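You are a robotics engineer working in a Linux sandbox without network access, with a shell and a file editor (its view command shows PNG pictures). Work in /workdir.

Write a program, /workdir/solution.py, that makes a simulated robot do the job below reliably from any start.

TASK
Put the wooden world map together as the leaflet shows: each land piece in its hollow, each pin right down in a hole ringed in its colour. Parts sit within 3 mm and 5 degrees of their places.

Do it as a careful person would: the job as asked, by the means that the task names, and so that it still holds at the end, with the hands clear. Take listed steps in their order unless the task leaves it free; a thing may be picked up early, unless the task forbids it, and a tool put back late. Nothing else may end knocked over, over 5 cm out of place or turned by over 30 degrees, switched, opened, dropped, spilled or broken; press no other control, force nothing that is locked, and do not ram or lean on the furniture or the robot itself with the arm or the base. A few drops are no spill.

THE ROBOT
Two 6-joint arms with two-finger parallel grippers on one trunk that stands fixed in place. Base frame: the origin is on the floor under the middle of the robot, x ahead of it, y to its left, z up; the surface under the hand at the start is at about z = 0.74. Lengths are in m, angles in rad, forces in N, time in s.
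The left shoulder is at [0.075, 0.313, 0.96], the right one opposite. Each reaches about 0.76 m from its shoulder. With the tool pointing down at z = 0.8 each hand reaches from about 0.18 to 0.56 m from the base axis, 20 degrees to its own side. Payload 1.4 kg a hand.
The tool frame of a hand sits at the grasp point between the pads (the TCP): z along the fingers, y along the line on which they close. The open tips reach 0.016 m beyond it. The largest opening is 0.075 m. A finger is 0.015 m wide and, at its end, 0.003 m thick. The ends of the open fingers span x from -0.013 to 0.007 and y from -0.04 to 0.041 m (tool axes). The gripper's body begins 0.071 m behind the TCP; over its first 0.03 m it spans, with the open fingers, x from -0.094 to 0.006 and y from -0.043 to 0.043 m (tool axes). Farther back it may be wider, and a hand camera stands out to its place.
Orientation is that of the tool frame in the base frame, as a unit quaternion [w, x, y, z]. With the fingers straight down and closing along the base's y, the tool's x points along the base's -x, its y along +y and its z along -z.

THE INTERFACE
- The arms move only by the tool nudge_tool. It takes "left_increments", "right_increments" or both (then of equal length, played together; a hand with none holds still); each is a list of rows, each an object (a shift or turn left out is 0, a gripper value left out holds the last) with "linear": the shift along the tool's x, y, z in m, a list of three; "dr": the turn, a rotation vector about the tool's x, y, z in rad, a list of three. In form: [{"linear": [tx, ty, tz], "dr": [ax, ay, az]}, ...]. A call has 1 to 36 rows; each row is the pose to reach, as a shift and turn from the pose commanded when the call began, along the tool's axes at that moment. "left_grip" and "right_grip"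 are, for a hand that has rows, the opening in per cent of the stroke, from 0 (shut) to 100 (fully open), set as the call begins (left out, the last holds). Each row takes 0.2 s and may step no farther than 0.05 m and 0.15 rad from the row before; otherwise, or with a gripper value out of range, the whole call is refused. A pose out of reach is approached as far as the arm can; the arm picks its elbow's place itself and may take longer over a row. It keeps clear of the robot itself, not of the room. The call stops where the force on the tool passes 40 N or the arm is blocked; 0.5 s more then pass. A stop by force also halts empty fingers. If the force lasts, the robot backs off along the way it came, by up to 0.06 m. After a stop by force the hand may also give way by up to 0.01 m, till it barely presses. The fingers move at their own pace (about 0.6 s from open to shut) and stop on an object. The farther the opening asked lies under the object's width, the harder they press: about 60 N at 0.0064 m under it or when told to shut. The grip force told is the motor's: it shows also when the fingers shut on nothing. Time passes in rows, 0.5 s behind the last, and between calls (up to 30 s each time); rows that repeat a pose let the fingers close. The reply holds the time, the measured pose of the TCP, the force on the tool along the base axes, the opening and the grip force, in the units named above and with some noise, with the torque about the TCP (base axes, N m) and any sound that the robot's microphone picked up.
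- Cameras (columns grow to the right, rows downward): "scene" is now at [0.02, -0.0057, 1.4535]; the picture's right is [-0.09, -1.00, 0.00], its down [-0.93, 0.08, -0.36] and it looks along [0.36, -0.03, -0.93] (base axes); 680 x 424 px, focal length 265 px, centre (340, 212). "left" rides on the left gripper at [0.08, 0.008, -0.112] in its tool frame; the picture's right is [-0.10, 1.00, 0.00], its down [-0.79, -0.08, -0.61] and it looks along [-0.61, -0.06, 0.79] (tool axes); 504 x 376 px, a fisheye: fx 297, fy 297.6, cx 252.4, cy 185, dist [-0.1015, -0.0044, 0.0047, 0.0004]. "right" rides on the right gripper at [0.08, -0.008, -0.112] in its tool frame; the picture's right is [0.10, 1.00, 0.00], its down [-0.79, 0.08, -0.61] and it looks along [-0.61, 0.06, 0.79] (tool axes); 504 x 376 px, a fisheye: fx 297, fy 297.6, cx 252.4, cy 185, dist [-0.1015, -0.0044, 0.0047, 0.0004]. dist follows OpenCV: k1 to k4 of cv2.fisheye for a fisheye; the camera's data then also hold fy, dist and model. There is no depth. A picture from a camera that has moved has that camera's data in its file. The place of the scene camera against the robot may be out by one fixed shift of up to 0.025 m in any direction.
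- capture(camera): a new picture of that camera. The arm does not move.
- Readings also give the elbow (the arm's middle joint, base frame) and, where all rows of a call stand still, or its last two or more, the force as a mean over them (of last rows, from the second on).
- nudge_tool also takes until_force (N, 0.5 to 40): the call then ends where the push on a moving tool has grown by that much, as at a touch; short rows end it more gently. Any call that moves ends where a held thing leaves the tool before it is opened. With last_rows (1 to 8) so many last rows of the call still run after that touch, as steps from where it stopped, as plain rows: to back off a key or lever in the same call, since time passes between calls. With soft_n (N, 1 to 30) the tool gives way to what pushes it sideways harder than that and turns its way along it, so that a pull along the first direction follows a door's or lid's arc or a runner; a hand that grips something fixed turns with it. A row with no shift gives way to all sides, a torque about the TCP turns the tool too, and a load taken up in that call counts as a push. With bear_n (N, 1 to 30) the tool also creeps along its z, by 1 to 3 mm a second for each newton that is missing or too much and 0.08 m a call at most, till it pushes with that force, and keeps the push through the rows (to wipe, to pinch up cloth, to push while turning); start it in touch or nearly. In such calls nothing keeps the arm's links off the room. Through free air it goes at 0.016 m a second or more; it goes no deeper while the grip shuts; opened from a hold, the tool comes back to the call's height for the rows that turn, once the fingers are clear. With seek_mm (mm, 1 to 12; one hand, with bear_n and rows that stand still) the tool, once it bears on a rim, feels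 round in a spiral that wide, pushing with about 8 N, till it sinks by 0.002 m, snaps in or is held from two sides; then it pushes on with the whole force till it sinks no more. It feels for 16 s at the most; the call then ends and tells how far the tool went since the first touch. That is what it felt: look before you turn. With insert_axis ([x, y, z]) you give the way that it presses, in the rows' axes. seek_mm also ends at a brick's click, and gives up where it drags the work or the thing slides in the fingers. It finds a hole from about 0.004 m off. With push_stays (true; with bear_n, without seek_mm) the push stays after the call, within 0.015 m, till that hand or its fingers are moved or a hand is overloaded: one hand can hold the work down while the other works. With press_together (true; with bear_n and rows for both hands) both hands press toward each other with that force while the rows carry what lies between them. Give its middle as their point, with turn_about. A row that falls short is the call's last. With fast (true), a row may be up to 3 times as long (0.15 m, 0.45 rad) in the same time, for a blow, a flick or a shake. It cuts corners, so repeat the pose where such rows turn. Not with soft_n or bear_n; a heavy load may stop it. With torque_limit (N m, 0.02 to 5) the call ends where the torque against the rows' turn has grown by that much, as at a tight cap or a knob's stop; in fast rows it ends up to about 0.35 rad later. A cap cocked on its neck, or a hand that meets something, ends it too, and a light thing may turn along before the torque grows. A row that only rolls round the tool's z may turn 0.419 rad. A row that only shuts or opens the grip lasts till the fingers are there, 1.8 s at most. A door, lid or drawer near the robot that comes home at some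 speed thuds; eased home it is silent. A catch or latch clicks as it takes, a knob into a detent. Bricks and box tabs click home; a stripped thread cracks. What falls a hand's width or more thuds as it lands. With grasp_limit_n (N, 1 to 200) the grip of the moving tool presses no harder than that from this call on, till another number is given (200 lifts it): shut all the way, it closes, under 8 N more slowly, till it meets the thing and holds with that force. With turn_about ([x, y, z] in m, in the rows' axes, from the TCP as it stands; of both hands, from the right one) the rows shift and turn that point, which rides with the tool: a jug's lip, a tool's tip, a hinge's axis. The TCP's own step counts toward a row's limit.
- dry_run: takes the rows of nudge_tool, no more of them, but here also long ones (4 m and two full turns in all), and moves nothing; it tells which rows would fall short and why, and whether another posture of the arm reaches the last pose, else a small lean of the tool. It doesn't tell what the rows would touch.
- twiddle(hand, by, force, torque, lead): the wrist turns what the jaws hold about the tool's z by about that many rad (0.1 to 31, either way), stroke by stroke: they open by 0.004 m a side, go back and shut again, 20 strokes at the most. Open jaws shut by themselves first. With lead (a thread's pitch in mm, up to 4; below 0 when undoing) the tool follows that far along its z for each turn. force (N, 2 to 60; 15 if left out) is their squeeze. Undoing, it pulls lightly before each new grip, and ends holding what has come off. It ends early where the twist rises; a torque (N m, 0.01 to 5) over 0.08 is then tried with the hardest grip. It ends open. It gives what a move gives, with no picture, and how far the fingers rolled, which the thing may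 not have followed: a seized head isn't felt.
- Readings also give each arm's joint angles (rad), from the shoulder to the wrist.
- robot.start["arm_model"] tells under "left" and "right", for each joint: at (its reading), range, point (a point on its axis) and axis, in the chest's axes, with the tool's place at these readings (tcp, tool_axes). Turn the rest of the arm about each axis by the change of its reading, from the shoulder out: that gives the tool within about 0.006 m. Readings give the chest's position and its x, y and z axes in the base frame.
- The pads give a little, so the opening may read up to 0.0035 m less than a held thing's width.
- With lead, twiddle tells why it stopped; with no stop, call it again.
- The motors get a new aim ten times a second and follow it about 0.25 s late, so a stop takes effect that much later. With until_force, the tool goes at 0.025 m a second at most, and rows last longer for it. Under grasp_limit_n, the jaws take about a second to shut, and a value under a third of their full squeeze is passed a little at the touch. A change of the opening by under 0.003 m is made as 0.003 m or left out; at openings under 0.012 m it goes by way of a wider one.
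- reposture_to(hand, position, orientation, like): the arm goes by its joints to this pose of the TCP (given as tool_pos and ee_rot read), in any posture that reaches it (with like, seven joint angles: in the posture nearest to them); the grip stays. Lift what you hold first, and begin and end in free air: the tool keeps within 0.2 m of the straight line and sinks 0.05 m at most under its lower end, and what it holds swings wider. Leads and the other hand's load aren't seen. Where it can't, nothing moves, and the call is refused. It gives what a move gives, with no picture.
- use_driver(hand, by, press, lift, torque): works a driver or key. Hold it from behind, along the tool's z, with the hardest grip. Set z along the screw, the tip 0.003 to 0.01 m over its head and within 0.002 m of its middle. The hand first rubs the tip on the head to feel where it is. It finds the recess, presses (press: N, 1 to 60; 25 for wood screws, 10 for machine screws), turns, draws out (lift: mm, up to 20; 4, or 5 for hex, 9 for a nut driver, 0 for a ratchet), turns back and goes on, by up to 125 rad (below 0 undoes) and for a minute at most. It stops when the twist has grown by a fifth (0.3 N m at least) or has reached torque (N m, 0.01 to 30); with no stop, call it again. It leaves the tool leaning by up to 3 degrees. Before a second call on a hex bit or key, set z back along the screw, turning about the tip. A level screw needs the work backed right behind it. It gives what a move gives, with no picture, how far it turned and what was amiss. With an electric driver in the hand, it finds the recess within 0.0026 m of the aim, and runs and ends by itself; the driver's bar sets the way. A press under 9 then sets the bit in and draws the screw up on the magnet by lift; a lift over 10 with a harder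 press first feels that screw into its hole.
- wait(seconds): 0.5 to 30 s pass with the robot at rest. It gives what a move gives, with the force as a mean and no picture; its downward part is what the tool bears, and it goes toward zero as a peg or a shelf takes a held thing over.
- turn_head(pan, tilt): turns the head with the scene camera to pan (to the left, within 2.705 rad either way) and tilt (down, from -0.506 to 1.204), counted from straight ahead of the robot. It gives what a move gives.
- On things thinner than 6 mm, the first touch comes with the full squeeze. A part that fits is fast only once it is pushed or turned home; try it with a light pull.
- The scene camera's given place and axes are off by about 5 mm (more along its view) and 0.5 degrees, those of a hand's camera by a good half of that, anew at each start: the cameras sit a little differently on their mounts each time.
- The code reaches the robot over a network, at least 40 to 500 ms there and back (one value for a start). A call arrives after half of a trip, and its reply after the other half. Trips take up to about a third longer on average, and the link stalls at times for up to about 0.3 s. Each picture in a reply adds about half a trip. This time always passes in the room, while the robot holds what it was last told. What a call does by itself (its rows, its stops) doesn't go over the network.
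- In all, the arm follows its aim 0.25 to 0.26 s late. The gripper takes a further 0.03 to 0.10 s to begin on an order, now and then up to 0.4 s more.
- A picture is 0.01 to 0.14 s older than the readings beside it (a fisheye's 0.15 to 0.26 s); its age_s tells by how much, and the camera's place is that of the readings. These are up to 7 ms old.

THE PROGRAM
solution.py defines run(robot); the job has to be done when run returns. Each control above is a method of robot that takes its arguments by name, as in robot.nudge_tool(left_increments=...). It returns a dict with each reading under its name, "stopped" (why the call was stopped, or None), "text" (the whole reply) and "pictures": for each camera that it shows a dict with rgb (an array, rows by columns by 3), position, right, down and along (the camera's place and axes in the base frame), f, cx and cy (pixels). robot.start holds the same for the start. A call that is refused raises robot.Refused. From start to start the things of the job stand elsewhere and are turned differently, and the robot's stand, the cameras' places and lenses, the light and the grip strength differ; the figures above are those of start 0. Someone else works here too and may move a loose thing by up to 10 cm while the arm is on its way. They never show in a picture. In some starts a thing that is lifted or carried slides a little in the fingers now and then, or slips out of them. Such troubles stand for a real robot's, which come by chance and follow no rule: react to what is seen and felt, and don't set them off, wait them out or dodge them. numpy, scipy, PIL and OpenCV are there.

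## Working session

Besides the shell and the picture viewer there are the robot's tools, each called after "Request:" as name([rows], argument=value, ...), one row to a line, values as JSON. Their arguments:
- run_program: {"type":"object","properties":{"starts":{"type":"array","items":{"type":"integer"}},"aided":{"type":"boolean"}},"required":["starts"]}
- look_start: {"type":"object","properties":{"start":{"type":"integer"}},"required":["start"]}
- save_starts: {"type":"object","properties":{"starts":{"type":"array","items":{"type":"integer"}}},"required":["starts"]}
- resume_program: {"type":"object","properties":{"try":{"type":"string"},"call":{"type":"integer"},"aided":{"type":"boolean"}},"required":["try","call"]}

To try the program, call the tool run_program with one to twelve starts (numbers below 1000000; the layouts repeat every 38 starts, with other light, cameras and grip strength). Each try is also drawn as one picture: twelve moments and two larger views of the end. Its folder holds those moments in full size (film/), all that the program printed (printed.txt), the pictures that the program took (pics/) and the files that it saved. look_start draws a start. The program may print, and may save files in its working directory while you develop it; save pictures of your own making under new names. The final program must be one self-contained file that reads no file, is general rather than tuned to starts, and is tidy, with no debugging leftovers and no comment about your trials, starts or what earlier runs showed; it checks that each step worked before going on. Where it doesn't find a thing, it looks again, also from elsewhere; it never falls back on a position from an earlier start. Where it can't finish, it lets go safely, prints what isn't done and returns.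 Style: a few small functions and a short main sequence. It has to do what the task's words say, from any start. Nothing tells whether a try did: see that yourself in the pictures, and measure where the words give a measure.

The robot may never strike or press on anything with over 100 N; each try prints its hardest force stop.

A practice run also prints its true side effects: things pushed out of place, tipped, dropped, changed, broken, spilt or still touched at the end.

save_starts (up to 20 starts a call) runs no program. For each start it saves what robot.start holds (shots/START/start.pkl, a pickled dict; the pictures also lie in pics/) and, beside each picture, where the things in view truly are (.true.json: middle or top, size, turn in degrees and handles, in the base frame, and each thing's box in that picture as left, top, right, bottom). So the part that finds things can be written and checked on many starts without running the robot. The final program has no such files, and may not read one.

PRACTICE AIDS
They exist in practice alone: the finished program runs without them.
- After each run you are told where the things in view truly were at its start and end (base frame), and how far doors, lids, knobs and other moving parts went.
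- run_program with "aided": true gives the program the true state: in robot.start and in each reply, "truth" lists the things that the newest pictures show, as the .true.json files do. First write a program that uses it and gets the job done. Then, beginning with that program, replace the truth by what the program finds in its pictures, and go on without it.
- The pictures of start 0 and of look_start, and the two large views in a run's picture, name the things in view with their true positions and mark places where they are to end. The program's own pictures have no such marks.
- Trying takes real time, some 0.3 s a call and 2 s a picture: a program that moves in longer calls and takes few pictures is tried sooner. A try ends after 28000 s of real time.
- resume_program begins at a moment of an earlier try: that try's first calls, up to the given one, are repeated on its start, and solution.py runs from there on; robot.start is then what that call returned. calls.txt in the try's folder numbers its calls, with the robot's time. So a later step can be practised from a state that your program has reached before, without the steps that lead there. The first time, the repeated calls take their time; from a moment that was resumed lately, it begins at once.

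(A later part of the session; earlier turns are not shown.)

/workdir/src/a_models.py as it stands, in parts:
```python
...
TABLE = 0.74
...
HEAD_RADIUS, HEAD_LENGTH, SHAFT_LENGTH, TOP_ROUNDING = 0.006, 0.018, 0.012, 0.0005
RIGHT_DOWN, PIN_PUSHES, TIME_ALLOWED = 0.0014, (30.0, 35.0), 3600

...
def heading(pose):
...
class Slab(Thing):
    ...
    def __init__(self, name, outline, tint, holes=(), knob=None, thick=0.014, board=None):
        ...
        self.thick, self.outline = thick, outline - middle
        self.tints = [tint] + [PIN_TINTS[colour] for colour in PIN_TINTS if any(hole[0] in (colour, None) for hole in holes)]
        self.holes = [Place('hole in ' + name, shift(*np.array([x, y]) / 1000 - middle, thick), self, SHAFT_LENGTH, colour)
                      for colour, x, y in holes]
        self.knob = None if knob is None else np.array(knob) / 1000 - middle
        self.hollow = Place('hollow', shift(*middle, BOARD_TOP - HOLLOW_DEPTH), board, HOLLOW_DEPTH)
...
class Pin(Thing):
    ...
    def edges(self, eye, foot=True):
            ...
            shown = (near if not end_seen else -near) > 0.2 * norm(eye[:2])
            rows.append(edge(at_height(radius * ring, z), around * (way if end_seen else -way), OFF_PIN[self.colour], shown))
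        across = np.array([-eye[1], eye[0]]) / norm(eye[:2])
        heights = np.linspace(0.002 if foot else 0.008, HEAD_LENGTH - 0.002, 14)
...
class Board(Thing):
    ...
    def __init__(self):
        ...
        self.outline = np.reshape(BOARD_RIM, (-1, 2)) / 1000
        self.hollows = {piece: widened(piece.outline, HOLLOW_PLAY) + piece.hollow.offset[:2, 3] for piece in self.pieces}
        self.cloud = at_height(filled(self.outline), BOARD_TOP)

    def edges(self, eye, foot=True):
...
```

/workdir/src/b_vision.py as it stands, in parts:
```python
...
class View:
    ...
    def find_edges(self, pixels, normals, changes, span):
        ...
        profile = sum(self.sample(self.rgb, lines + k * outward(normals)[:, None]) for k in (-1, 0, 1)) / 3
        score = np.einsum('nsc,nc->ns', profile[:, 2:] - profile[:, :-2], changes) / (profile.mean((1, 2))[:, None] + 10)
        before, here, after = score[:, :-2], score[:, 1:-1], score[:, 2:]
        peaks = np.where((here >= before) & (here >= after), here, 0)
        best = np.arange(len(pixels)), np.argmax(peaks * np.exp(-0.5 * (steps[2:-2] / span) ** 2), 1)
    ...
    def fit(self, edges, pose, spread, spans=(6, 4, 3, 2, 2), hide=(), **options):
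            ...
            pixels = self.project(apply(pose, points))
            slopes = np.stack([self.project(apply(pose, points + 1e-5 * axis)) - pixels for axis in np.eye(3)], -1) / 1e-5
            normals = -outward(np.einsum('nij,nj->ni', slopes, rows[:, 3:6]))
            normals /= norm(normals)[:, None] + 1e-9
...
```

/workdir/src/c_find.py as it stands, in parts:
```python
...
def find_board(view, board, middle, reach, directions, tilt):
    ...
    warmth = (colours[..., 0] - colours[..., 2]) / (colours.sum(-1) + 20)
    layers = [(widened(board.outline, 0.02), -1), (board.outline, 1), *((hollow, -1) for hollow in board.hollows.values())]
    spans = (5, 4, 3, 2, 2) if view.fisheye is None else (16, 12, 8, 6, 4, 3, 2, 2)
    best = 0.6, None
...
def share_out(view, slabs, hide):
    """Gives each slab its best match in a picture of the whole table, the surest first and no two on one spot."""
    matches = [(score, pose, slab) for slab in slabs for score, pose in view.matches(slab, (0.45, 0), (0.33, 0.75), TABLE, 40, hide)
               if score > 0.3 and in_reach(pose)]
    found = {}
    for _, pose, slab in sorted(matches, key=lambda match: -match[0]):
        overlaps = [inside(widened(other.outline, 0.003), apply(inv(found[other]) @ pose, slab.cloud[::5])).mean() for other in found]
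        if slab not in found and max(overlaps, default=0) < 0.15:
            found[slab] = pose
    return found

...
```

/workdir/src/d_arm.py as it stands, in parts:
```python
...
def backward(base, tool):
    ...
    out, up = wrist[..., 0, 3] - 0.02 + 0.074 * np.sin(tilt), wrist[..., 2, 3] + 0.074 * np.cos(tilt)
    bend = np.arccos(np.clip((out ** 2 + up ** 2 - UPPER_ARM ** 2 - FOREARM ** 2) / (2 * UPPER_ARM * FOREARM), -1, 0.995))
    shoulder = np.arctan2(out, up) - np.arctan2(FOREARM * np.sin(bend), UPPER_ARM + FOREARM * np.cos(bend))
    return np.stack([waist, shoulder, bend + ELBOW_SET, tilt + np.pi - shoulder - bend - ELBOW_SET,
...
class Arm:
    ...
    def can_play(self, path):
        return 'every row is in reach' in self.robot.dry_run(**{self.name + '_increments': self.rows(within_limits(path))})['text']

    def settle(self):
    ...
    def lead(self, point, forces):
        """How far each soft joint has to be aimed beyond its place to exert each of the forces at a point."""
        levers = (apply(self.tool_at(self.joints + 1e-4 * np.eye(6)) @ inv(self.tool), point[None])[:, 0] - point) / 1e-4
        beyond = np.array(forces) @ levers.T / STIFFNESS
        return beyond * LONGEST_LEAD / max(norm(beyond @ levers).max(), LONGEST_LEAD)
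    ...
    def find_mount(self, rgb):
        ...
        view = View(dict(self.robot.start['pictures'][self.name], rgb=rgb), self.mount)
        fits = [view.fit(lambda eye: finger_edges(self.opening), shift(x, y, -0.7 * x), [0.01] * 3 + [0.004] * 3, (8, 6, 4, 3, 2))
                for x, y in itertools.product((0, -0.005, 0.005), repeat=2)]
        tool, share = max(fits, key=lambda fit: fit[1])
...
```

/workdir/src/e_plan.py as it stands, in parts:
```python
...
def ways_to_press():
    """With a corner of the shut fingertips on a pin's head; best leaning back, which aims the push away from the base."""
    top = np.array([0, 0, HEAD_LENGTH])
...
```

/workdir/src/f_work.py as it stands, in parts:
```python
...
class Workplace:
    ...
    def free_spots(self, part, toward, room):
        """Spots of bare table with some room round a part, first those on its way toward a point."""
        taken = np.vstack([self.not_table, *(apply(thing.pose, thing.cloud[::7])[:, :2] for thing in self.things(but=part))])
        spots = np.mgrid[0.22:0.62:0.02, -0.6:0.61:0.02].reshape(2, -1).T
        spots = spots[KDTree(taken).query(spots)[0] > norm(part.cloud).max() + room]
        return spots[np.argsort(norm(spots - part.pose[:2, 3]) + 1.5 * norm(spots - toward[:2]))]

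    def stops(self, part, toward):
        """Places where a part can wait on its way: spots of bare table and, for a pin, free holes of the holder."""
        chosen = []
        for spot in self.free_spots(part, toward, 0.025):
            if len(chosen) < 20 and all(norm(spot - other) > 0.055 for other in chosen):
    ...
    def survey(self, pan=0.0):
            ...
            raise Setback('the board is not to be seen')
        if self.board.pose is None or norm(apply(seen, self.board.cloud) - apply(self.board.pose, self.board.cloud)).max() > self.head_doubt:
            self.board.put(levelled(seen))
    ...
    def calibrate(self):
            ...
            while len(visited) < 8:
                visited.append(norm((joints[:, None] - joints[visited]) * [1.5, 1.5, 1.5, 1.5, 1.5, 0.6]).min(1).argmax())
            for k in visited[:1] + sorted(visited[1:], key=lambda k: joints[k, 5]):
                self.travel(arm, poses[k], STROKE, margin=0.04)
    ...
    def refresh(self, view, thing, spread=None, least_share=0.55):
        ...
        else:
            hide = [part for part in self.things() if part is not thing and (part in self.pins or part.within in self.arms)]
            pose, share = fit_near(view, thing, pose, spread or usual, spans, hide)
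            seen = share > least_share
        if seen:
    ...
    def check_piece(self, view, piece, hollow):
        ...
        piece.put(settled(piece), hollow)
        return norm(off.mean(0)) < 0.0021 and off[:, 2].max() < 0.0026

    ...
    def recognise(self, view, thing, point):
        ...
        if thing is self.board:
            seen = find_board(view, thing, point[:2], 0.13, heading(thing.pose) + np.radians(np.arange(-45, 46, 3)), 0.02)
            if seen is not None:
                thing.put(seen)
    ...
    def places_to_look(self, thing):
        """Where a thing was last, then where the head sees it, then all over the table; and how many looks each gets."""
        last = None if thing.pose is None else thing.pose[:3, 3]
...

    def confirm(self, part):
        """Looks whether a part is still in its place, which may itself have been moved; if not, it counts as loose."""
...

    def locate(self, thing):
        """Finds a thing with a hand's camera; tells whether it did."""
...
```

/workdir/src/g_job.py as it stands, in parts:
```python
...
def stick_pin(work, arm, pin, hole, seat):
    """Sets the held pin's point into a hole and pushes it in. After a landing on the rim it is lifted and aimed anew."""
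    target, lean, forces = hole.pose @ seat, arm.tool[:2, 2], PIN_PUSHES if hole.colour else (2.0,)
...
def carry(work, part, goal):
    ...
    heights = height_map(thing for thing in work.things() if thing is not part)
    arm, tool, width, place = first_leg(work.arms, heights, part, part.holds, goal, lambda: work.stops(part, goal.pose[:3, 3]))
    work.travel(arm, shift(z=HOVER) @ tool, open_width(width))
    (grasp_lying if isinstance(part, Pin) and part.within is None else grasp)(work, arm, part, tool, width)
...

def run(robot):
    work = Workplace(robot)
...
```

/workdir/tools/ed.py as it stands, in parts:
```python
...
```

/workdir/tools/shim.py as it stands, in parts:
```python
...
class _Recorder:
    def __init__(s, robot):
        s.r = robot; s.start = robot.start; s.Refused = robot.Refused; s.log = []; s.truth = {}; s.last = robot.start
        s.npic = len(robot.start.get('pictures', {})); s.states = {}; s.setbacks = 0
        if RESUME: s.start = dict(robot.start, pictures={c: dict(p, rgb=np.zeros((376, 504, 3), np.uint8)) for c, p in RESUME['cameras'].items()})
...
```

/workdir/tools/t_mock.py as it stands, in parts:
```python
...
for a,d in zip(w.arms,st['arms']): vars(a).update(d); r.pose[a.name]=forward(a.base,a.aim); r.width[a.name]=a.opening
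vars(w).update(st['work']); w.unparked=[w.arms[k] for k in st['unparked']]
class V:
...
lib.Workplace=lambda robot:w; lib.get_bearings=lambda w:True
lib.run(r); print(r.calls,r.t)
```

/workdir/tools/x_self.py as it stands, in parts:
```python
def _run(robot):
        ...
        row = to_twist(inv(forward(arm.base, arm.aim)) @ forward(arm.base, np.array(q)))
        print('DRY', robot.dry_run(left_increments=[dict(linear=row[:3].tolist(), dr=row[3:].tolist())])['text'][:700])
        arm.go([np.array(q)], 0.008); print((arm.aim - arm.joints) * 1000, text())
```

```bash
cd /workdir && cat > /tmp/e.py <<'E'
import sys; sys.path.insert(0,'tools')
from ed import *
between('a_models',"        self.tints = [tint] + [PIN","        self.knob = None if","""        self.tints = [tint] + [PIN_TINTS[hue] for hue in PIN_TINTS if any(hole[0] in (hue, None) for hole in holes)]
        self.holes = [Place('hole in ' + name, shift(*np.divide(at, 1000) - middle, thick), self, SHAFT_LENGTH, colour)
                      for colour, *at in holes]
""")
sub('a_models',"""            rows.append(edge(at_height(radius * ring, z), around * (way if end_seen else -way), OFF_PIN[self.colour], shown))
""","""            directions = around * (way if end_seen else -way)
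            rows.append(edge(at_height(radius * ring, z), directions, OFF_PIN[self.colour], shown))
""")
sub('a_models',"piece.hollow.offset[:2, 3] for piece in self.pieces}","piece.hollow.offset[:2, 3]\n                        for piece in self.pieces}")
sub('b_vision',"""changes) / (profile.mean((1, 2))[:, None] + 10)
""","""changes)
        score /= profile.mean((1, 2))[:, None] + 10
""")
sub('b_vision',"""            slopes = np.stack([self.project(apply(pose, points + 1e-5 * axis)) - pixels for axis in np.eye(3)], -1) / 1e-5
""","""            slopes = np.stack([self.project(apply(pose, points + bit)) - pixels for bit in 1e-5 * np.eye(3)], -1) / 1e-5
""")
sub('c_find',"""(board.outline, 1), *((hollow, -1) for hollow in board.hollows.values())]
""","""(board.outline, 1)]
    layers += [(hollow, -1) for hollow in board.hollows.values()]
""")
between('c_find',"    matches = [(score, pose, slab)","        if slab not in found","""    matches = [(score, pose, slab) for slab in slabs
               for score, pose in view.matches(slab, (0.45, 0), (0.33, 0.75), TABLE, 40, hide)
               if score > 0.3 and in_reach(pose)]
    found = {}
    for _, pose, slab in sorted(matches, key=lambda match: -match[0]):
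        overlaps = [inside(widened(other.outline, 0.003), apply(inv(found[other]) @ pose, slab.cloud[::5])).mean()
                    for other in found]
""")
sub('d_arm',"""    bend = np.arccos(np.clip((out ** 2 + up ** 2 - UPPER_ARM ** 2 - FOREARM ** 2) / (2 * UPPER_ARM * FOREARM), -1, 0.995))
""","""    stretch = (out ** 2 + up ** 2 - UPPER_ARM ** 2 - FOREARM ** 2) / (2 * UPPER_ARM * FOREARM)
    bend = np.arccos(np.clip(stretch, -1, 0.995))
""")
sub('d_arm',"""        return 'every row is in reach' in self.robot.dry_run(**{self.name + '_increments': self.rows(within_limits(path))})['text']
""","""        reply = self.robot.dry_run(**{self.name + '_increments': self.rows(within_limits(path))})
        return 'every row is in reach' in reply['text']
""")
sub('d_arm',"""        levers = (apply(self.tool_at(self.joints + 1e-4 * np.eye(6)) @ inv(self.tool), point[None])[:, 0] - point) / 1e-4
""","""        nudges = self.tool_at(self.joints + 1e-4 * np.eye(6)) @ inv(self.tool)
        levers = (apply(nudges, point[None])[:, 0] - point) / 1e-4
""")
sub('d_arm',"""        fits = [view.fit(lambda eye: finger_edges(self.opening), shift(x, y, -0.7 * x), [0.01] * 3 + [0.004] * 3, (8, 6, 4, 3, 2))
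""","""        fingers = finger_edges(self.opening)
        fits = [view.fit(lambda eye: fingers, shift(x, y, -0.7 * x), [0.01] * 3 + [0.004] * 3, (8, 6, 4, 3, 2))
""")
sub('e_plan',"on a pin's head; best leaning back, which aims the push away from the base.","on a pin's head; best leaning back, to push away from the base.")
sub('f_work',"""        taken = np.vstack([self.not_table, *(apply(thing.pose, thing.cloud[::7])[:, :2] for thing in self.things(but=part))])
""","""        taken = [self.not_table] + [apply(thing.pose, thing.cloud[::7])[:, :2] for thing in self.things(but=part)]
""")
sub('f_work',"KDTree(taken)","KDTree(np.vstack(taken))")
sub('f_work',"norm(apply(seen, self.board.cloud) - apply(self.board.pose, self.board.cloud)).max()","norm(misfit(self.board, seen)).max()")
sub('a_models',"""        self.cloud = at_height(filled(self.outline), BOARD_TOP)
""","""        self.cloud, self.marks = at_height(filled(self.outline), BOARD_TOP), at_height(self.outline, BOARD_TOP)
""")
sub('f_work',"""                visited.append(norm((joints[:, None] - joints[visited]) * [1.5, 1.5, 1.5, 1.5, 1.5, 0.6]).min(1).argmax())
""","""                visited.append(norm((joints[:, None] - joints[visited]) * [1, 1, 1, 1, 1, 0.4]).min(1).argmax())
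""")
sub('f_work',"""            hide = [part for part in self.things() if part is not thing and (part in self.pins or part.within in self.arms)]
""","""            hide = [part for part in self.things()
                    if part is not thing and (part in self.pins or part.within in self.arms)]
""")
sub('f_work',"""            seen = find_board(view, thing, point[:2], 0.13, heading(thing.pose) + np.radians(np.arange(-45, 46, 3)), 0.02)
""","""            directions = heading(thing.pose) + np.radians(np.arange(-45, 46, 3))
            seen = find_board(view, thing, point[:2], 0.13, directions, 0.02)
""")
sub('f_work',"then all over the table; and how many looks each gets.","then all over the table; each with its looks.")
between('f_work',"    def confirm(","    def locate(",'''    def is_seen_in_place(self, part, looks):
        views = () if part.pose is None else self.views_of(part.pose[:3, 3], looks, SIDE_LOOK)
        return any(self.check(view, part) for view in views)

    def confirm(self, part):
        """Looks whether a part is still in its place, which may itself have been moved; if not, it counts as loose."""
        if self.is_seen_in_place(part, 2):
            return True
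        self.locate(self.board if part.is_in(self.board) else part.within.within)
        if self.is_seen_in_place(part, 3):
            return True
        part.put(part.pose)
        return False

''')
sub('f_work',"off[:, 2].max() < 0.0026","off[:, 2].max() < 0.0022")
sub('g_job',"Sets the held pin's point into a hole and pushes it in. After a landing on the rim it is lifted and aimed anew.","Sets the held pin's point into a hole and pushes it in. After a landing on the rim it is aimed anew.")
sub('g_job',"""    arm, tool, width, place = first_leg(work.arms, heights, part, part.holds, goal, lambda: work.stops(part, goal.pose[:3, 3]))
""","""    arm, tool, width, place = first_leg(work.arms, heights, part, part.holds, goal, lambda: work.stops(part, goal))
""")
sub('f_work',"def stops(self, part, toward):","def stops(self, part, goal):")
sub('f_work',"self.free_spots(part, toward, 0.025)","self.free_spots(part, goal.pose[:3, 3], 0.025)")
sub('a_models',"(30.0, 35.0), 3600","(30.0, 35.0), 6000")
between('g_job',"def run(robot):",None,'''def clear_off(work):
    """Puts down whatever is still held and takes both arms away from the map."""
    for _ in range(3):
        with contextlib.suppress(Setback):
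            free_hands(work)
            work.park()
            return


def run(robot):
    work = Workplace(robot)
    for attempt in range(4 if get_bearings(work) else 0):
        with contextlib.suppress(Setback):
            if place_pieces(work) or attempt:
                place_pins(work)
            free_hands(work)
            inspect(work)
            if not undone(work):
                break
    clear_off(work)
    print('Not done: ' + ', '.join(undone(work)) if undone(work) else 'The map is complete.')
''')
E
python /tmp/e.py; awk 'length>120 && !/note\(/{print FILENAME":"FNR": "$0}' src/*.py; grep -n "stops(" tools/*.py | cut -c1-150
cat > tools/t_fuzz.py <<'E'
"""t_fuzz.py RUN seed : kinematic mock with random faults, to look for crashes in the recovery paths"""
import sys,random,traceback,warnings
warnings.simplefilter('error')
seed=int(sys.argv.pop(2)); R=random.Random(seed)
src=open('/workdir/tools/t_mock.py').read().rsplit('lib.run(r)',1)[0]; exec(src)
p=R.choice([0.3,1,1,3])
Workplace.refresh=lambda *a,**k:R.random()>0.03*p
def recognise(s,view,thing,point):
    if R.random()<0.15*p: return False
    if thing is s.board: return True
    if thing.within is not None: return True
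    pose=shift(point[0]+R.uniform(-.02,.02),point[1]+R.uniform(-.02,.02),TABLE+thing.thick)@turn('z',R.uniform(0,6.3))@thing.under_top if thing.pose is None or (isinstance(thing,Pin) and R.random()<0.5) else thing.pose
    s.found_loose(thing,pose); return True
Workplace.recognise=recognise
V.matches=lambda *a:[]
def survey(s,pan=0): s.park(); return V(s.arms[0])
Workplace.survey=survey
_n=Mock.nudge_tool
def nudge(s,**k):
    if R.random()<0.002*p: raise s.Refused('no')
    out=_n(s,**k)
    if R.random()<0.008*p:
        n='left' if 'left_increments' in k else 'right'
        if R.random()<0.6 and w.part_in(w.arms[n=='right']): s.width[n]=0
        out=s.reply(); out['stopped']='fuzz'
    return out
Mock.nudge_tool=nudge
N=[0]
def note(*a): N[0]+=a[0]=='SETBACK'; len(sys.argv)>2 and print(*a)
lib.note=note
try: lib.run(r)
except Exception: print(traceback.format_exc()[-1500:])
print(sys.argv[1],seed,p,'calls',r.calls,'t %.0f'%r.t,'setbacks',N[0],'held',[w.part_in(a) and w.part_in(a).name for a in w.arms],'unparked',len(w.unparked))
E
python tools/t_mock.py 032_start404 | tail -3; nproc; time (for s in 1 2 3 4; do for r in 403 404 406 398 417 396; do echo 032_start$r $s$r; done; done | OMP_NUM_THREADS=1 timeout 550 xargs -P 6 -L1 python tools/t_fuzz.py 2>&1 | grep -v "The map is complete" | cut -c1-200)
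```

```text
tools/exp3.py:45:            arm,tool,width,place=first_leg(w.arms,height_map(w.things(but=part)),part,goal,lambda:w.stops(part,goal.pose[:3,3]))
tools/t_noway2.py:17:    H=height_map(t for t in w.things() if t is not p); arm,tool,width,place=first_leg(w.arms,H,p,p.holds,p.hollow,lambda:w.stops(
tools/t_plan.py:33:            try: arm,tool,width,place=first_leg(w.arms,height_map(w.things(but=part)),part,part.holds,goal,lambda:w.stops(part,goal
tools/t_wayout.py:8:        arm,tool,width,place=first_leg(w.arms,height_map(w.things(but=part)),part,part.holds,goal,lambda:w.stops(part,goal.pose[:3
The map is complete.
302 936.8000000000012
2
Exception ignored in: <_io.FileIO name='/workdir/tools/t_mock.py' mode='rb' closefd=True>
Traceback (most recent call last):
  File "/workdir/tools/t_fuzz.py", line 5, in <module>
    src=open('/workdir/tools/t_mock.py').read().rsplit('lib.run(r)',1)[0]; exec(src)
ResourceWarning: unclosed file <_io.TextIOWrapper name='/workdir/tools/t_mock.py' mode='r' encoding='UTF-8'>
Exception ignored in: <_io.FileIO name='/workdir/src/a_models.py' mode='rb' closefd=True>
Exception ignored in: <_io.FileIO name='/workdir/tools/t_mock.py' mode='rb' closefd=True>
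Traceback (most recent call last):
  File "/workdir/tools/t_fuzz.py", line 5, in <module>
    src=open('/workdir/tools/t_mock.py').read().rsplit('lib.run(r)',1)[0]; exec(src)
ResourceWarning: unclosed file <_io.TextIOWrapper name='/workdir/tools/t_mock.py' mode='r' encoding='UTF-8'>
Exception ignored in: <_io.FileIO name='/workdir/tools/t_mock.py' mode='rb' closefd=True>
Traceback (most recent call last):
  File "/workdir/tools/lib.py", line 2, in <module>
    for _f in sorted(glob.glob('/workdir/src/[a-z]_*.py')): exec(compile(open(_f).read(),_f,'exec'))
ResourceWarning: unclosed file <_io.TextIOWrapper name='/workdir/src/a_models.py' mode='r' encoding='UTF-8'>
Exception ignored in: <_io.FileIO name='/workdir/tools/t_mock.py' mode='rb' closefd=True>
Traceback (most recent call last):
  File "/workdir/tools/t_fuzz.py", line 5, in <module>
    src=open('/workdir/tools/t_mock.py').read().rsplit('lib.run(r)',1)[0]; exec(src)
ResourceWarning: unclosed file <_io.TextIOWrapper name='/workdir/tools/t_mock.py' mode='r' encoding='UTF-8'>
Traceback (most recent call last):
  File "/workdir/tools/t_fuzz.py", line 5, in <module>
    src=open('/workdir/tools/t_mock.py').read().rsplit('lib.run(r)',1)[0]; exec(src)
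ResourceWarning: unclosed file <_io.TextIOWrapper name='/workdir/tools/t_mock.py' mode='r' encoding='UTF-8'>
Exception ignored in: <_io.FileIO name='/workdir/tools/t_mock.py' mode='rb' closefd=True>
Traceback (most recent call last):
  File "/workdir/tools/t_fuzz.py", line 5, in <module>
    src=open('/workdir/tools/t_mock.py').read().rsplit('lib.run(r)',1)[0]; exec(src)
ResourceWarning: unclosed file <_io.TextIOWrapper name='/workdir/tools/t_mock.py' mode='r' encoding='UTF-8'>
Exception ignored in: <_io.FileIO name='/workdir/tools/t_mock.py' mode='rb' closefd=True>
Traceback (most recent call last):
  File "/workdir/tools/t_fuzz.py", line 5, in <module>
    src=open('/workdir/tools/t_mock.py').read().rsplit('lib.run(r)',1)[0]; exec(src)
ResourceWarning: unclosed file <_io.TextIOWrapper name='/workdir/tools/t_mock.py' mode='r' encoding='UTF-8'>
Exception ignored in: <_io.FileIO name='/workdir/src/a_models.py' mode='rb' closefd=True>
Traceback (most recent call last):
  File "/workdir/tools/lib.py", line 2, in <module>
    for _f in sorted(glob.glob('/workdir/src/[a-z]_*.py')): exec(compile(open(_f).read(),_f,'exec'))
ResourceWarning: unclosed file <_io.TextIOWrapper name='/workdir/src/a_models.py' mode='r' encoding='UTF-8'>
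Exception ignored in: <_io.FileIO name='/workdir/src/a_models.py' mode='rb' closefd=True>
Exception ignored in: <_io.FileIO name='/workdir/src/a_models.py' mode='rb' closefd=True>
Traceback (most recent call last):
  File "/workdir/tools/lib.py", line 2, in <module>
    for _f in sorted(glob.glob('/workdir/src/[a-z]_*.py')): exec(compile(open(_f).read(),_f,'exec'))
ResourceWarning: unclosed file <_io.TextIOWrapper name='/workdir/src/a_models.py' mode='r' encoding='UTF-8'>
Exception ignored in: <_io.FileIO name='/workdir/src/a_models.py' mode='rb' closefd=True>
Exception ignored in: <_io.FileIO name='/workdir/src/a_models.py' mode='rb' closefd=True>
Traceback (most recent call last):
  File "/workdir/tools/lib.py", line 2, in <module>
    for _f in sorted(glob.glob('/workdir/src/[a-z]_*.py')): exec(compile(open(_f).read(),_f,'exec'))
ResourceWarning: unclosed file <_io.TextIOWrapper name='/workdir/src/a_models.py' mode='r' encoding='UTF-8'>
Traceback (most recent call last):
  File "/workdir/tools/lib.py", line 2, in <module>
    for _f in sorted(glob.glob('/workdir/src/[a-z]_*.py')): exec(compile(open(_f).read(),_f,'exec'))
ResourceWarning: unclosed file <_io.TextIOWrapper name='/workdir/src/a_models.py' mode='r' encoding='UTF-8'>
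Traceback (most recent call last):
  File "/workdir/tools/lib.py", line 2, in <module>
    for _f in sorted(glob.glob('/workdir/src/[a-z]_*.py')): exec(compile(open(_f).read(),_f,'exec'))
ResourceWarning: unclosed file <_io.TextIOWrapper name='/workdir/src/a_models.py' mode='r' encoding='UTF-8'>
Exception ignored in: <_io.FileIO name='/workdir/src/b_vision.py' mode='rb' closefd=True>
Traceback (most recent call last):
  File "/workdir/tools/lib.py", line 2, in <module>
    for _f in sorted(glob.glob('/workdir/src/[a-z]_*.py')): exec(compile(open(_f).read(),_f,'exec'))
ResourceWarning: unclosed file <_io.TextIOWrapper name='/workdir/src/b_vision.py' mode='r' encoding='UTF-8'>
Exception ignored in: <_io.FileIO name='/workdir/src/c_find.py' mode='rb' closefd=True>
Traceback (most recent call last):
  File "/workdir/tools/lib.py", line 2, in <module>
    for _f in sorted(glob.glob('/workdir/src/[a-z]_*.py')): exec(compile(open(_f).read(),_f,'exec'))
ResourceWarning: unclosed file <_io.TextIOWrapper name='/workdir/src/c_find.py' mode='r' encoding='UTF-8'>
Exception ignored in: <_io.FileIO name='/workdir/src/d_arm.py' mode='rb' closefd=True>
Traceback (most recent call last):
  File "/workdir/tools/lib.py", line 2, in <module>
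    for _f in sorted(glob.glob('/workdir/src/[a-z]_*.py')): exec(compile(open(_f).read(),_f,'exec'))
ResourceWarning: unclosed file <_io.TextIOWrapper name='/workdir/src/d_arm.py' mode='r' encoding='UTF-8'>
Exception ignored in: <_io.FileIO name='/workdir/src/e_plan.py' mode='rb' closefd=True>
Traceback (most recent call last):
  File "/workdir/tools/lib.py", line 2, in <module>
    for _f in sorted(glob.glob('/workdir/src/[a-z]_*.py')): exec(compile(open(_f).read(),_f,'exec'))
ResourceWarning: unclosed file <_io.TextIOWrapper name='/workdir/src/e_plan.py' mode='r' encoding='UTF-8'>
Exception ignored in: <_io.FileIO name='/workdir/src/f_work.py' mode='rb' closefd=True>
Traceback (most recent call last):
  File "/workdir/tools/lib.py", line 2, in <module>
    for _f in sorted(glob.glob('/workdir/src/[a-z]_*.py')): exec(compile(open(_f).read(),_f,'exec'))
ResourceWarning: unclosed file <_io.TextIOWrapper name='/workdir/src/f_work.py' mode='r' encoding='UTF-8'>
Exception ignored in: <_io.FileIO name='/workdir/src/g_job.py' mode='rb' closefd=True>
Traceback (most recent call last):
  File "/workdir/tools/lib.py", line 2, in <module>
    for _f in sorted(glob.glob('/workdir/src/[a-z]_*.py')): exec(compile(open(_f).read(),_f,'exec'))
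ResourceWarning: unclosed file <_io.TextIOWrapper name='/workdir/src/g_job.py' mode='r' encoding='UTF-8'>
Exception ignored in: <_io.FileIO name='/workdir/src/b_vision.py' mode='rb' closefd=True>
Traceback (most recent call last):
  File "/workdir/tools/lib.py", line 2, in <module>
    for _f in sorted(glob.glob('/workdir/src/[a-z]_*.py')): exec(compile(open(_f).read(),_f,'exec'))
ResourceWarning: unclosed file <_io.TextIOWrapper name='/workdir/src/b_vision.py' mode='r' encoding='UTF-8'>
Exception ignored in: <_io.FileIO name='/workdir/src/c_find.py' mode='rb' closefd=True>
Traceback (most recent call last):
  File "/workdir/tools/lib.py", line 2, in <module>
    for _f in sorted(glob.glob('/workdir/src/[a-z]_*.py')): exec(compile(open(_f).read(),_f,'exec'))
ResourceWarning: unclosed file <_io.TextIOWrapper name='/workdir/src/c_find.py' mode='r' encoding='UTF-8'>
Exception ignored in: <_io.FileIO name='/workdir/src/d_arm.py' mode='rb' closefd=True>
Traceback (most recent call last):
  File "/workdir/tools/lib.py", line 2, in <module>
    for _f in sorted(glob.glob('/workdir/src/[a-z]_*.py')): exec(compile(open(_f).read(),_f,'exec'))
ResourceWarning: unclosed file <_io.TextIOWrapper name='/workdir/src/d_arm.py' mode='r' encoding='UTF-8'>
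Exception ignored in: <_io.FileIO name='/workdir/src/e_plan.py' mode='rb' closefd=True>
Traceback (most recent call last):
  File "/workdir/tools/lib.py", line 2, in <module>
    for _f in sorted(glob.glob('/workdir/src/[a-z]_*.py')): exec(compile(open(_f).read(),_f,'exec'))
ResourceWarning: unclosed file <_io.TextIOWrapper name='/workdir/src/e_plan.py' mode='r' encoding='UTF-8'>
Exception ignored in: <_io.FileIO name='/workdir/src/f_work.py' mode='rb' closefd=True>
Traceback (most recent call last):
  File "/workdir/tools/lib.py", line 2, in <module>
    for _f in sorted(glob.glob('/workdir/src/[a-z]_*.py')): exec(compile(open(_f).read(),_f,'exec'))
ResourceWarning: unclosed file <_io.TextIOWrapper name='/workdir/src/f_work.py' mode='r' encoding='UTF-8'>
Exception ignored in: <_io.FileIO name='/workdir/src/g_job.py' mode='rb' closefd=True>
Traceback (most recent call last):
  File "/workdir/tools/lib.py", line 2, in <module>
    for _f in sorted(glob.glob('/workdir/src/[a-z]_*.py')): exec(compile(open(_f).read(),_f,'exec'))
ResourceWarning: unclosed file <_io.TextIOWrapper name='/workdir/src/g_job.py' mode='r' encoding='UTF-8'>
Exception ignored in: <_io.FileIO name='/workdir/src/b_vision.py' mode='rb' closefd=True>
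Traceback (most recent call last):
  File "/workdir/tools/lib.py", line 2, in <module>
    for _f in sorted(glob.glob('/workdir/src/[a-z]_*.py')): exec(compile(open(_f).read(),_f,'exec'))
ResourceWarning: unclosed file <_io.TextIOWrapper name='/workdir/src/b_vision.py' mode='r' encoding='UTF-8'>
Exception ignored in: <_io.FileIO name='/workdir/src/c_find.py' mode='rb' closefd=True>
Traceback (most recent call last):
  File "/workdir/tools/lib.py", line 2, in <module>
    for _f in sorted(glob.glob('/workdir/src/[a-z]_*.py')): exec(compile(open(_f).read(),_f,'exec'))
ResourceWarning: unclosed file <_io.TextIOWrapper name='/workdir/src/c_find.py' mode='r' encoding='UTF-8'>
Exception ignored in: <_io.FileIO name='/workdir/src/d_arm.py' mode='rb' closefd=True>
Traceback (most recent call last):
  File "/workdir/tools/lib.py", line 2, in <module>
    for _f in sorted(glob.glob('/workdir/src/[a-z]_*.py')): exec(compile(open(_f).read(),_f,'exec'))
ResourceWarning: unclosed file <_io.TextIOWrapper name='/workdir/src/d_arm.py' mode='r' encoding='UTF-8'>
Exception ignored in: <_io.FileIO name='/workdir/src/e_plan.py' mode='rb' closefd=True>
Exception ignored in: <_io.FileIO name='/workdir/runs/032_start404/log.pkl' mode='rb' closefd=True>
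Traceback (most recent call last):
  File "<string>", line 6, in <module>
ResourceWarning: unclosed file <_io.BufferedReader name='/workdir/runs/032_start404/log.pkl'>
Traceback (most recent call last):
  File "/workdir/tools/lib.py", line 2, in <module>
    for _f in sorted(glob.glob('/workdir/src/[a-z]_*.py')): exec(compile(open(_f).read(),_f,'exec'))
ResourceWarning: unclosed file <_io.TextIOWrapper name='/workdir/src/e_plan.py' mode='r' encoding='UTF-8'>
Exception ignored in: <_io.FileIO name='/workdir/src/f_work.py' mode='rb' closefd=True>
Exception ignored in: <_io.FileIO name='/workdir/src/b_vision.py' mode='rb' closefd=True>
Traceback (most recent call last):
  File "/workdir/tools/lib.py", line 2, in <module>
    for _f in sorted(glob.glob('/workdir/src/[a-z]_*.py')): exec(compile(open(_f).read(),_f,'exec'))
ResourceWarning: unclosed file <_io.TextIOWrapper name='/workdir/src/b_vision.py' mode='r' encoding='UTF-8'>
Exception ignored in: <_io.FileIO name='/workdir/src/c_find.py' mode='rb' closefd=True>
Exception ignored in: <_io.FileIO name='/workdir/runs/032_start404/states.pkl' mode='rb' closefd=True>
Traceback (most recent call last):
  File "<string>", line 6, in <module>
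ResourceWarning: unclosed file <_io.BufferedReader name='/workdir/runs/032_start404/states.pkl'>
Traceback (most recent call last):
  File "/workdir/tools/lib.py", line 2, in <module>
Exception ignored in: <_io.FileIO name='/workdir/runs/032_start404/printed.txt' mode='rb' closefd=True>
Traceback (most recent call last):
  File "<string>", line 7, in <module>
ResourceWarning: unclosed file <_io.TextIOWrapper name='/workdir/runs/032_start404/printed.txt' mode='r' encoding='UTF-8'>
    for _f in sorted(glob.glob('/workdir/src/[a-z]_*.py')): exec(compile(open(_f).read(),_f,'exec'))
ResourceWarning: unclosed file <_io.TextIOWrapper name='/workdir/src/f_work.py' mode='r' encoding='UTF-8'>
Exception ignored in: <_io.FileIO name='/workdir/src/b_vision.py' mode='rb' closefd=True>
Traceback (most recent call last):
  File "/workdir/tools/lib.py", line 2, in <module>
    for _f in sorted(glob.glob('/workdir/src/[a-z]_*.py')): exec(compile(open(_f).read(),_f,'exec'))
ResourceWarning: unclosed file <_io.TextIOWrapper name='/workdir/src/b_vision.py' mode='r' encoding='UTF-8'>
Exception ignored in: <_io.FileIO name='/workdir/src/c_find.py' mode='rb' closefd=True>
Traceback (most recent call last):
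  File "/workdir/tools/lib.py", line 2, in <module>
    for _f in sorted(glob.glob('/workdir/src/[a-z]_*.py')): exec(compile(open(_f).read(),_f,'exec'))
ResourceWarning: unclosed file <_io.TextIOWrapper name='/workdir/src/c_find.py' mode='r' encoding='UTF-8'>
Exception ignored in: <_io.FileIO name='/workdir/src/d_arm.py' mode='rb' closefd=True>
Traceback (most recent call last):
  File "/workdir/tools/lib.py", line 2, in <module>
    for _f in sorted(glob.glob('/workdir/src/[a-z]_*.py')): exec(compile(open(_f).read(),_f,'exec'))
ResourceWarning: unclosed file <_io.TextIOWrapper name='/workdir/src/d_arm.py' mode='r' encoding='UTF-8'>
Exception ignored in: <_io.FileIO name='/workdir/src/b_vision.py' mode='rb' closefd=True>
Traceback (most recent call last):
  File "/workdir/tools/lib.py", line 2, in <module>
Traceback (most recent call last):
  File "/workdir/tools/lib.py", line 2, in <module>
    for _f in sorted(glob.glob('/workdir/src/[a-z]_*.py')): exec(compile(open(_f).read(),_f,'exec'))
ResourceWarning: unclosed file <_io.TextIOWrapper name='/workdir/src/b_vision.py' mode='r' encoding='UTF-8'>
    for _f in sorted(glob.glob('/workdir/src/[a-z]_*.py')): exec(compile(open(_f).read(),_f,'exec'))
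ResourceWarning: unclosed file <_io.TextIOWrapper name='/workdir/src/c_find.py' mode='r' encoding='UTF-8'>
Exception ignored in: <_io.FileIO name='/workdir/src/g_job.py' mode='rb' closefd=True>
Traceback (most recent call last):
< truncated lines 197-1115 >
...(most recent call last):
  File "/workdir/tools/lib.py", line 2, in <module>
    for _f in sorted(glob.glob('/workdir/src/[a-z]_*.py')): exec(compile(open(_f).read(),_f,'exec'))
ResourceWarning: unclosed file <_io.TextIOWrapper name='/workdir/src/b_vision.py' mode='r' encoding='UTF-8'>
Exception ignored in: <_io.FileIO name='/workdir/src/c_find.py' mode='rb' closefd=True>
Traceback (most recent call last):
  File "/workdir/tools/lib.py", line 2, in <module>
    for _f in sorted(glob.glob('/workdir/src/[a-z]_*.py')): exec(compile(open(_f).read(),_f,'exec'))
ResourceWarning: unclosed file <_io.TextIOWrapper name='/workdir/src/c_find.py' mode='r' encoding='UTF-8'>
Exception ignored in: <_io.FileIO name='/workdir/src/d_arm.py' mode='rb' closefd=True>
Traceback (most recent call last):
  File "/workdir/tools/lib.py", line 2, in <module>
    for _f in sorted(glob.glob('/workdir/src/[a-z]_*.py')): exec(compile(open(_f).read(),_f,'exec'))
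ResourceWarning: unclosed file <_io.TextIOWrapper name='/workdir/src/d_arm.py' mode='r' encoding='UTF-8'>
Exception ignored in: <_io.FileIO name='/workdir/src/e_plan.py' mode='rb' closefd=True>
Traceback (most recent call last):
  File "/workdir/tools/lib.py", line 2, in <module>
    for _f in sorted(glob.glob('/workdir/src/[a-z]_*.py')): exec(compile(open(_f).read(),_f,'exec'))
ResourceWarning: unclosed file <_io.TextIOWrapper name='/workdir/src/e_plan.py' mode='r' encoding='UTF-8'>
Exception ignored in: <_io.FileIO name='/workdir/src/f_work.py' mode='rb' closefd=True>
Traceback (most recent call last):
  File "/workdir/tools/lib.py", line 2, in <module>
    for _f in sorted(glob.glob('/workdir/src/[a-z]_*.py')): exec(compile(open(_f).read(),_f,'exec'))
ResourceWarning: unclosed file <_io.TextIOWrapper name='/workdir/src/f_work.py' mode='r' encoding='UTF-8'>
Exception ignored in: <_io.FileIO name='/workdir/src/g_job.py' mode='rb' closefd=True>
Traceback (most recent call last):
  File "/workdir/tools/lib.py", line 2, in <module>
    for _f in sorted(glob.glob('/workdir/src/[a-z]_*.py')): exec(compile(open(_f).read(),_f,'exec'))
ResourceWarning: unclosed file <_io.TextIOWrapper name='/workdir/src/g_job.py' mode='r' encoding='UTF-8'>
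Exception ignored in: <_io.FileIO name='/workdir/runs/032_start406/log.pkl' mode='rb' closefd=True>
Traceback (most recent call last):
  File "<string>", line 6, in <module>
ResourceWarning: unclosed file <_io.BufferedReader name='/workdir/runs/032_start406/log.pkl'>
Exception ignored in: <_io.FileIO name='/workdir/runs/032_start406/states.pkl' mode='rb' closefd=True>
Traceback (most recent call last):
  File "<string>", line 6, in <module>
ResourceWarning: unclosed file <_io.BufferedReader name='/workdir/runs/032_start406/states.pkl'>
Exception ignored in: <_io.FileIO name='/workdir/runs/032_start406/printed.txt' mode='rb' closefd=True>
Traceback (most recent call last):
  File "<string>", line 7, in <module>
ResourceWarning: unclosed file <_io.TextIOWrapper name='/workdir/runs/032_start406/printed.txt' mode='r' encoding='UTF-8'>
Exception ignored in: <_io.FileIO name='/workdir/src/b_vision.py' mode='rb' closefd=True>
Traceback (most recent call last):
  File "/workdir/tools/lib.py", line 2, in <module>
    for _f in sorted(glob.glob('/workdir/src/[a-z]_*.py')): exec(compile(open(_f).read(),_f,'exec'))
ResourceWarning: unclosed file <_io.TextIOWrapper name='/workdir/src/b_vision.py' mode='r' encoding='UTF-8'>
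Exception ignored in: <_io.FileIO name='/workdir/src/c_find.py' mode='rb' closefd=True>
Traceback (most recent call last):
  File "/workdir/tools/lib.py", line 2, in <module>
    for _f in sorted(glob.glob('/workdir/src/[a-z]_*.py')): exec(compile(open(_f).read(),_f,'exec'))
ResourceWarning: unclosed file <_io.TextIOWrapper name='/workdir/src/c_find.py' mode='r' encoding='UTF-8'>
Exception ignored in: <_io.FileIO name='/workdir/src/d_arm.py' mode='rb' closefd=True>
Traceback (most recent call last):
  File "/workdir/tools/lib.py", line 2, in <module>
    for _f in sorted(glob.glob('/workdir/src/[a-z]_*.py')): exec(compile(open(_f).read(),_f,'exec'))
ResourceWarning: unclosed file <_io.TextIOWrapper name='/workdir/src/d_arm.py' mode='r' encoding='UTF-8'>
Exception ignored in: <_io.FileIO name='/workdir/src/e_plan.py' mode='rb' closefd=True>
Traceback (most recent call last):
  File "/workdir/tools/lib.py", line 2, in <module>
    for _f in sorted(glob.glob('/workdir/src/[a-z]_*.py')): exec(compile(open(_f).read(),_f,'exec'))
ResourceWarning: unclosed file <_io.TextIOWrapper name='/workdir/src/e_plan.py' mode='r' encoding='UTF-8'>
Exception ignored in: <_io.FileIO name='/workdir/src/f_work.py' mode='rb' closefd=True>
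Traceback (most recent call last):
  File "/workdir/tools/lib.py", line 2, in <module>
    for _f in sorted(glob.glob('/workdir/src/[a-z]_*.py')): exec(compile(open(_f).read(),_f,'exec'))
ResourceWarning: unclosed file <_io.TextIOWrapper name='/workdir/src/f_work.py' mode='r' encoding='UTF-8'>
Exception ignored in: <_io.FileIO name='/workdir/src/g_job.py' mode='rb' closefd=True>
Traceback (most recent call last):
  File "/workdir/tools/lib.py", line 2, in <module>
    for _f in sorted(glob.glob('/workdir/src/[a-z]_*.py')): exec(compile(open(_f).read(),_f,'exec'))
ResourceWarning: unclosed file <_io.TextIOWrapper name='/workdir/src/g_job.py' mode='r' encoding='UTF-8'>
Exception ignored in: <_io.FileIO name='/workdir/runs/032_start398/log.pkl' mode='rb' closefd=True>
Traceback (most recent call last):
  File "<string>", line 6, in <module>
ResourceWarning: unclosed file <_io.BufferedReader name='/workdir/runs/032_start398/log.pkl'>
Exception ignored in: <_io.FileIO name='/workdir/runs/032_start398/states.pkl' mode='rb' closefd=True>
Traceback (most recent call last):
  File "<string>", line 6, in <module>
ResourceWarning: unclosed file <_io.BufferedReader name='/workdir/runs/032_start398/states.pkl'>
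Exception ignored in: <_io.FileIO name='/workdir/runs/032_start398/printed.txt' mode='rb' closefd=True>
Traceback (most recent call last):
  File "<string>", line 7, in <module>
ResourceWarning: unclosed file <_io.TextIOWrapper name='/workdir/runs/032_start398/printed.txt' mode='r' encoding='UTF-8'>
Not done: Greenland, South America, the green pin of South America, the yellow pin of Africa
032_start406 3406 1 calls 552 t 1559 setbacks 65 held [None, None] unparked 0
Exception ignored in: <_io.FileIO name='/workdir/tools/t_mock.py' mode='rb' closefd=True>
Traceback (most recent call last):
  File "/workdir/tools/t_fuzz.py", line 5, in <module>
    src=open('/workdir/tools/t_mock.py').read().rsplit('lib.run(r)',1)[0]; exec(src)
ResourceWarning: unclosed file <_io.TextIOWrapper name='/workdir/tools/t_mock.py' mode='r' encoding='UTF-8'>
Exception ignored in: <_io.FileIO name='/workdir/src/a_models.py' mode='rb' closefd=True>
Traceback (most recent call last):
  File "/workdir/tools/lib.py", line 2, in <module>
    for _f in sorted(glob.glob('/workdir/src/[a-z]_*.py')): exec(compile(open(_f).read(),_f,'exec'))
ResourceWarning: unclosed file <_io.TextIOWrapper name='/workdir/src/a_models.py' mode='r' encoding='UTF-8'>
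Exception ignored in: <_io.FileIO name='/workdir/src/b_vision.py' mode='rb' closefd=True>
Traceback (most recent call last):
  File "/workdir/tools/lib.py", line 2, in <module>
    for _f in sorted(glob.glob('/workdir/src/[a-z]_*.py')): exec(compile(open(_f).read(),_f,'exec'))
ResourceWarning: unclosed file <_io.TextIOWrapper name='/workdir/src/b_vision.py' mode='r' encoding='UTF-8'>
Exception ignored in: <_io.FileIO name='/workdir/src/c_find.py' mode='rb' closefd=True>
Traceback (most recent call last):
  File "/workdir/tools/lib.py", line 2, in <module>
    for _f in sorted(glob.glob('/workdir/src/[a-z]_*.py')): exec(compile(open(_f).read(),_f,'exec'))
ResourceWarning: unclosed file <_io.TextIOWrapper name='/workdir/src/c_find.py' mode='r' encoding='UTF-8'>
Exception ignored in: <_io.FileIO name='/workdir/src/d_arm.py' mode='rb' closefd=True>
Traceback (most recent call last):
  File "/workdir/tools/lib.py", line 2, in <module>
    for _f in sorted(glob.glob('/workdir/src/[a-z]_*.py')): exec(compile(open(_f).read(),_f,'exec'))
ResourceWarning: unclosed file <_io.TextIOWrapper name='/workdir/src/d_arm.py' mode='r' encoding='UTF-8'>
Exception ignored in: <_io.FileIO name='/workdir/src/e_plan.py' mode='rb' closefd=True>
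Traceback (most recent call last):
  File "/workdir/tools/lib.py", line 2, in <module>
    for _f in sorted(glob.glob('/workdir/src/[a-z]_*.py')): exec(compile(open(_f).read(),_f,'exec'))
ResourceWarning: unclosed file <_io.TextIOWrapper name='/workdir/src/e_plan.py' mode='r' encoding='UTF-8'>
Exception ignored in: <_io.FileIO name='/workdir/src/f_work.py' mode='rb' closefd=True>
Traceback (most recent call last):
  File "/workdir/tools/lib.py", line 2, in <module>
    for _f in sorted(glob.glob('/workdir/src/[a-z]_*.py')): exec(compile(open(_f).read(),_f,'exec'))
ResourceWarning: unclosed file <_io.TextIOWrapper name='/workdir/src/f_work.py' mode='r' encoding='UTF-8'>
Exception ignored in: <_io.FileIO name='/workdir/src/g_job.py' mode='rb' closefd=True>
Traceback (most recent call last):
  File "/workdir/tools/lib.py", line 2, in <module>
    for _f in sorted(glob.glob('/workdir/src/[a-z]_*.py')): exec(compile(open(_f).read(),_f,'exec'))
ResourceWarning: unclosed file <_io.TextIOWrapper name='/workdir/src/g_job.py' mode='r' encoding='UTF-8'>
Exception ignored in: <_io.FileIO name='/workdir/runs/032_start417/log.pkl' mode='rb' closefd=True>
Traceback (most recent call last):
  File "<string>", line 6, in <module>
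ResourceWarning: unclosed file <_io.BufferedReader name='/workdir/runs/032_start417/log.pkl'>
Exception ignored in: <_io.FileIO name='/workdir/runs/032_start417/states.pkl' mode='rb' closefd=True>
Traceback (most recent call last):
  File "<string>", line 6, in <module>
ResourceWarning: unclosed file <_io.BufferedReader name='/workdir/runs/032_start417/states.pkl'>
Exception ignored in: <_io.FileIO name='/workdir/runs/032_start417/printed.txt' mode='rb' closefd=True>
Traceback (most recent call last):
  File "<string>", line 7, in <module>
ResourceWarning: unclosed file <_io.TextIOWrapper name='/workdir/runs/032_start417/printed.txt' mode='r' encoding='UTF-8'>
Not done: Greenland, the red pin of North America, the green pin of Asia
032_start396 3396 3 calls 633 t 1993 setbacks 71 held [None, None] unparked 0
Exception ignored in: <_io.FileIO name='/workdir/tools/t_mock.py' mode='rb' closefd=True>
Traceback (most recent call last):
  File "/workdir/tools/t_fuzz.py", line 5, in <module>
    src=open('/workdir/tools/t_mock.py').read().rsplit('lib.run(r)',1)[0]; exec(src)
ResourceWarning: unclosed file <_io.TextIOWrapper name='/workdir/tools/t_mock.py' mode='r' encoding='UTF-8'>
Exception ignored in: <_io.FileIO name='/workdir/src/a_models.py' mode='rb' closefd=True>
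Traceback (most recent call last):
  File "/workdir/tools/lib.py", line 2, in <module>
    for _f in sorted(glob.glob('/workdir/src/[a-z]_*.py')): exec(compile(open(_f).read(),_f,'exec'))
ResourceWarning: unclosed file <_io.TextIOWrapper name='/workdir/src/a_models.py' mode='r' encoding='UTF-8'>
032_start406 4406 0.3 calls 380 t 1195 setbacks 1 held [None, None] unparked 0
Exception ignored in: <_io.FileIO name='/workdir/src/b_vision.py' mode='rb' closefd=True>
Traceback (most recent call last):
  File "/workdir/tools/lib.py", line 2, in <module>
    for _f in sorted(glob.glob('/workdir/src/[a-z]_*.py')): exec(compile(open(_f).read(),_f,'exec'))
ResourceWarning: unclosed file <_io.TextIOWrapper name='/workdir/src/b_vision.py' mode='r' encoding='UTF-8'>
Exception ignored in: <_io.FileIO name='/workdir/src/c_find.py' mode='rb' closefd=True>
Traceback (most recent call last):
  File "/workdir/tools/lib.py", line 2, in <module>
    for _f in sorted(glob.glob('/workdir/src/[a-z]_*.py')): exec(compile(open(_f).read(),_f,'exec'))
ResourceWarning: unclosed file <_io.TextIOWrapper name='/workdir/src/c_find.py' mode='r' encoding='UTF-8'>
Exception ignored in: <_io.FileIO name='/workdir/src/d_arm.py' mode='rb' closefd=True>
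Traceback (most recent call last):
  File "/workdir/tools/lib.py", line 2, in <module>
    for _f in sorted(glob.glob('/workdir/src/[a-z]_*.py')): exec(compile(open(_f).read(),_f,'exec'))
ResourceWarning: unclosed file <_io.TextIOWrapper name='/workdir/src/d_arm.py' mode='r' encoding='UTF-8'>
Exception ignored in: <_io.FileIO name='/workdir/src/e_plan.py' mode='rb' closefd=True>
Traceback (most recent call last):
  File "/workdir/tools/lib.py", line 2, in <module>
    for _f in sorted(glob.glob('/workdir/src/[a-z]_*.py')): exec(compile(open(_f).read(),_f,'exec'))
ResourceWarning: unclosed file <_io.TextIOWrapper name='/workdir/src/e_plan.py' mode='r' encoding='UTF-8'>
Exception ignored in: <_io.FileIO name='/workdir/src/f_work.py' mode='rb' closefd=True>
Traceback (most recent call last):
  File "/workdir/tools/lib.py", line 2, in <module>
    for _f in sorted(glob.glob('/workdir/src/[a-z]_*.py')): exec(compile(open(_f).read(),_f,'exec'))
ResourceWarning: unclosed file <_io.TextIOWrapper name='/workdir/src/f_work.py' mode='r' encoding='UTF-8'>
Exception ignored in: <_io.FileIO name='/workdir/src/g_job.py' mode='rb' closefd=True>
Traceback (most recent call last):
  File "/workdir/tools/lib.py", line 2, in <module>
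    for _f in sorted(glob.glob('/workdir/src/[a-z]_*.py')): exec(compile(open(_f).read(),_f,'exec'))
ResourceWarning: unclosed file <_io.TextIOWrapper name='/workdir/src/g_job.py' mode='r' encoding='UTF-8'>
Exception ignored in: <_io.FileIO name='/workdir/runs/032_start396/log.pkl' mode='rb' closefd=True>
Traceback (most recent call last):
  File "<string>", line 6, in <module>
ResourceWarning: unclosed file <_io.BufferedReader name='/workdir/runs/032_start396/log.pkl'>
Exception ignored in: <_io.FileIO name='/workdir/runs/032_start396/states.pkl' mode='rb' closefd=True>
Traceback (most recent call last):
  File "<string>", line 6, in <module>
ResourceWarning: unclosed file <_io.BufferedReader name='/workdir/runs/032_start396/states.pkl'>
Exception ignored in: <_io.FileIO name='/workdir/runs/032_start396/printed.txt' mode='rb' closefd=True>
Traceback (most recent call last):
  File "<string>", line 7, in <module>
ResourceWarning: unclosed file <_io.TextIOWrapper name='/workdir/runs/032_start396/printed.txt' mode='r' encoding='UTF-8'>
Not done: the green pin of Asia
032_start403 4403 1 calls 628 t 2232 setbacks 39 held [None, None] unparked 0
032_start396 4396 1 calls 340 t 1059 setbacks 4 held [None, None] unparked 0
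Not done: the red pin of North America, the yellow pin of Africa
032_start417 4417 1 calls 528 t 1897 setbacks 34 held [None, None] unparked 0
Not done: the red pin of Europe
032_start398 4398 3 calls 755 t 2610 setbacks 47 held [None, None] unparked 0
Not done: the red pin of Europe, the green pin of Asia
032_start404 4404 3 calls 835 t 2821 setbacks 81 held [None, None] unparked 0
real	2m55.361s
user	5m39.183s
sys	0m5.173s
```

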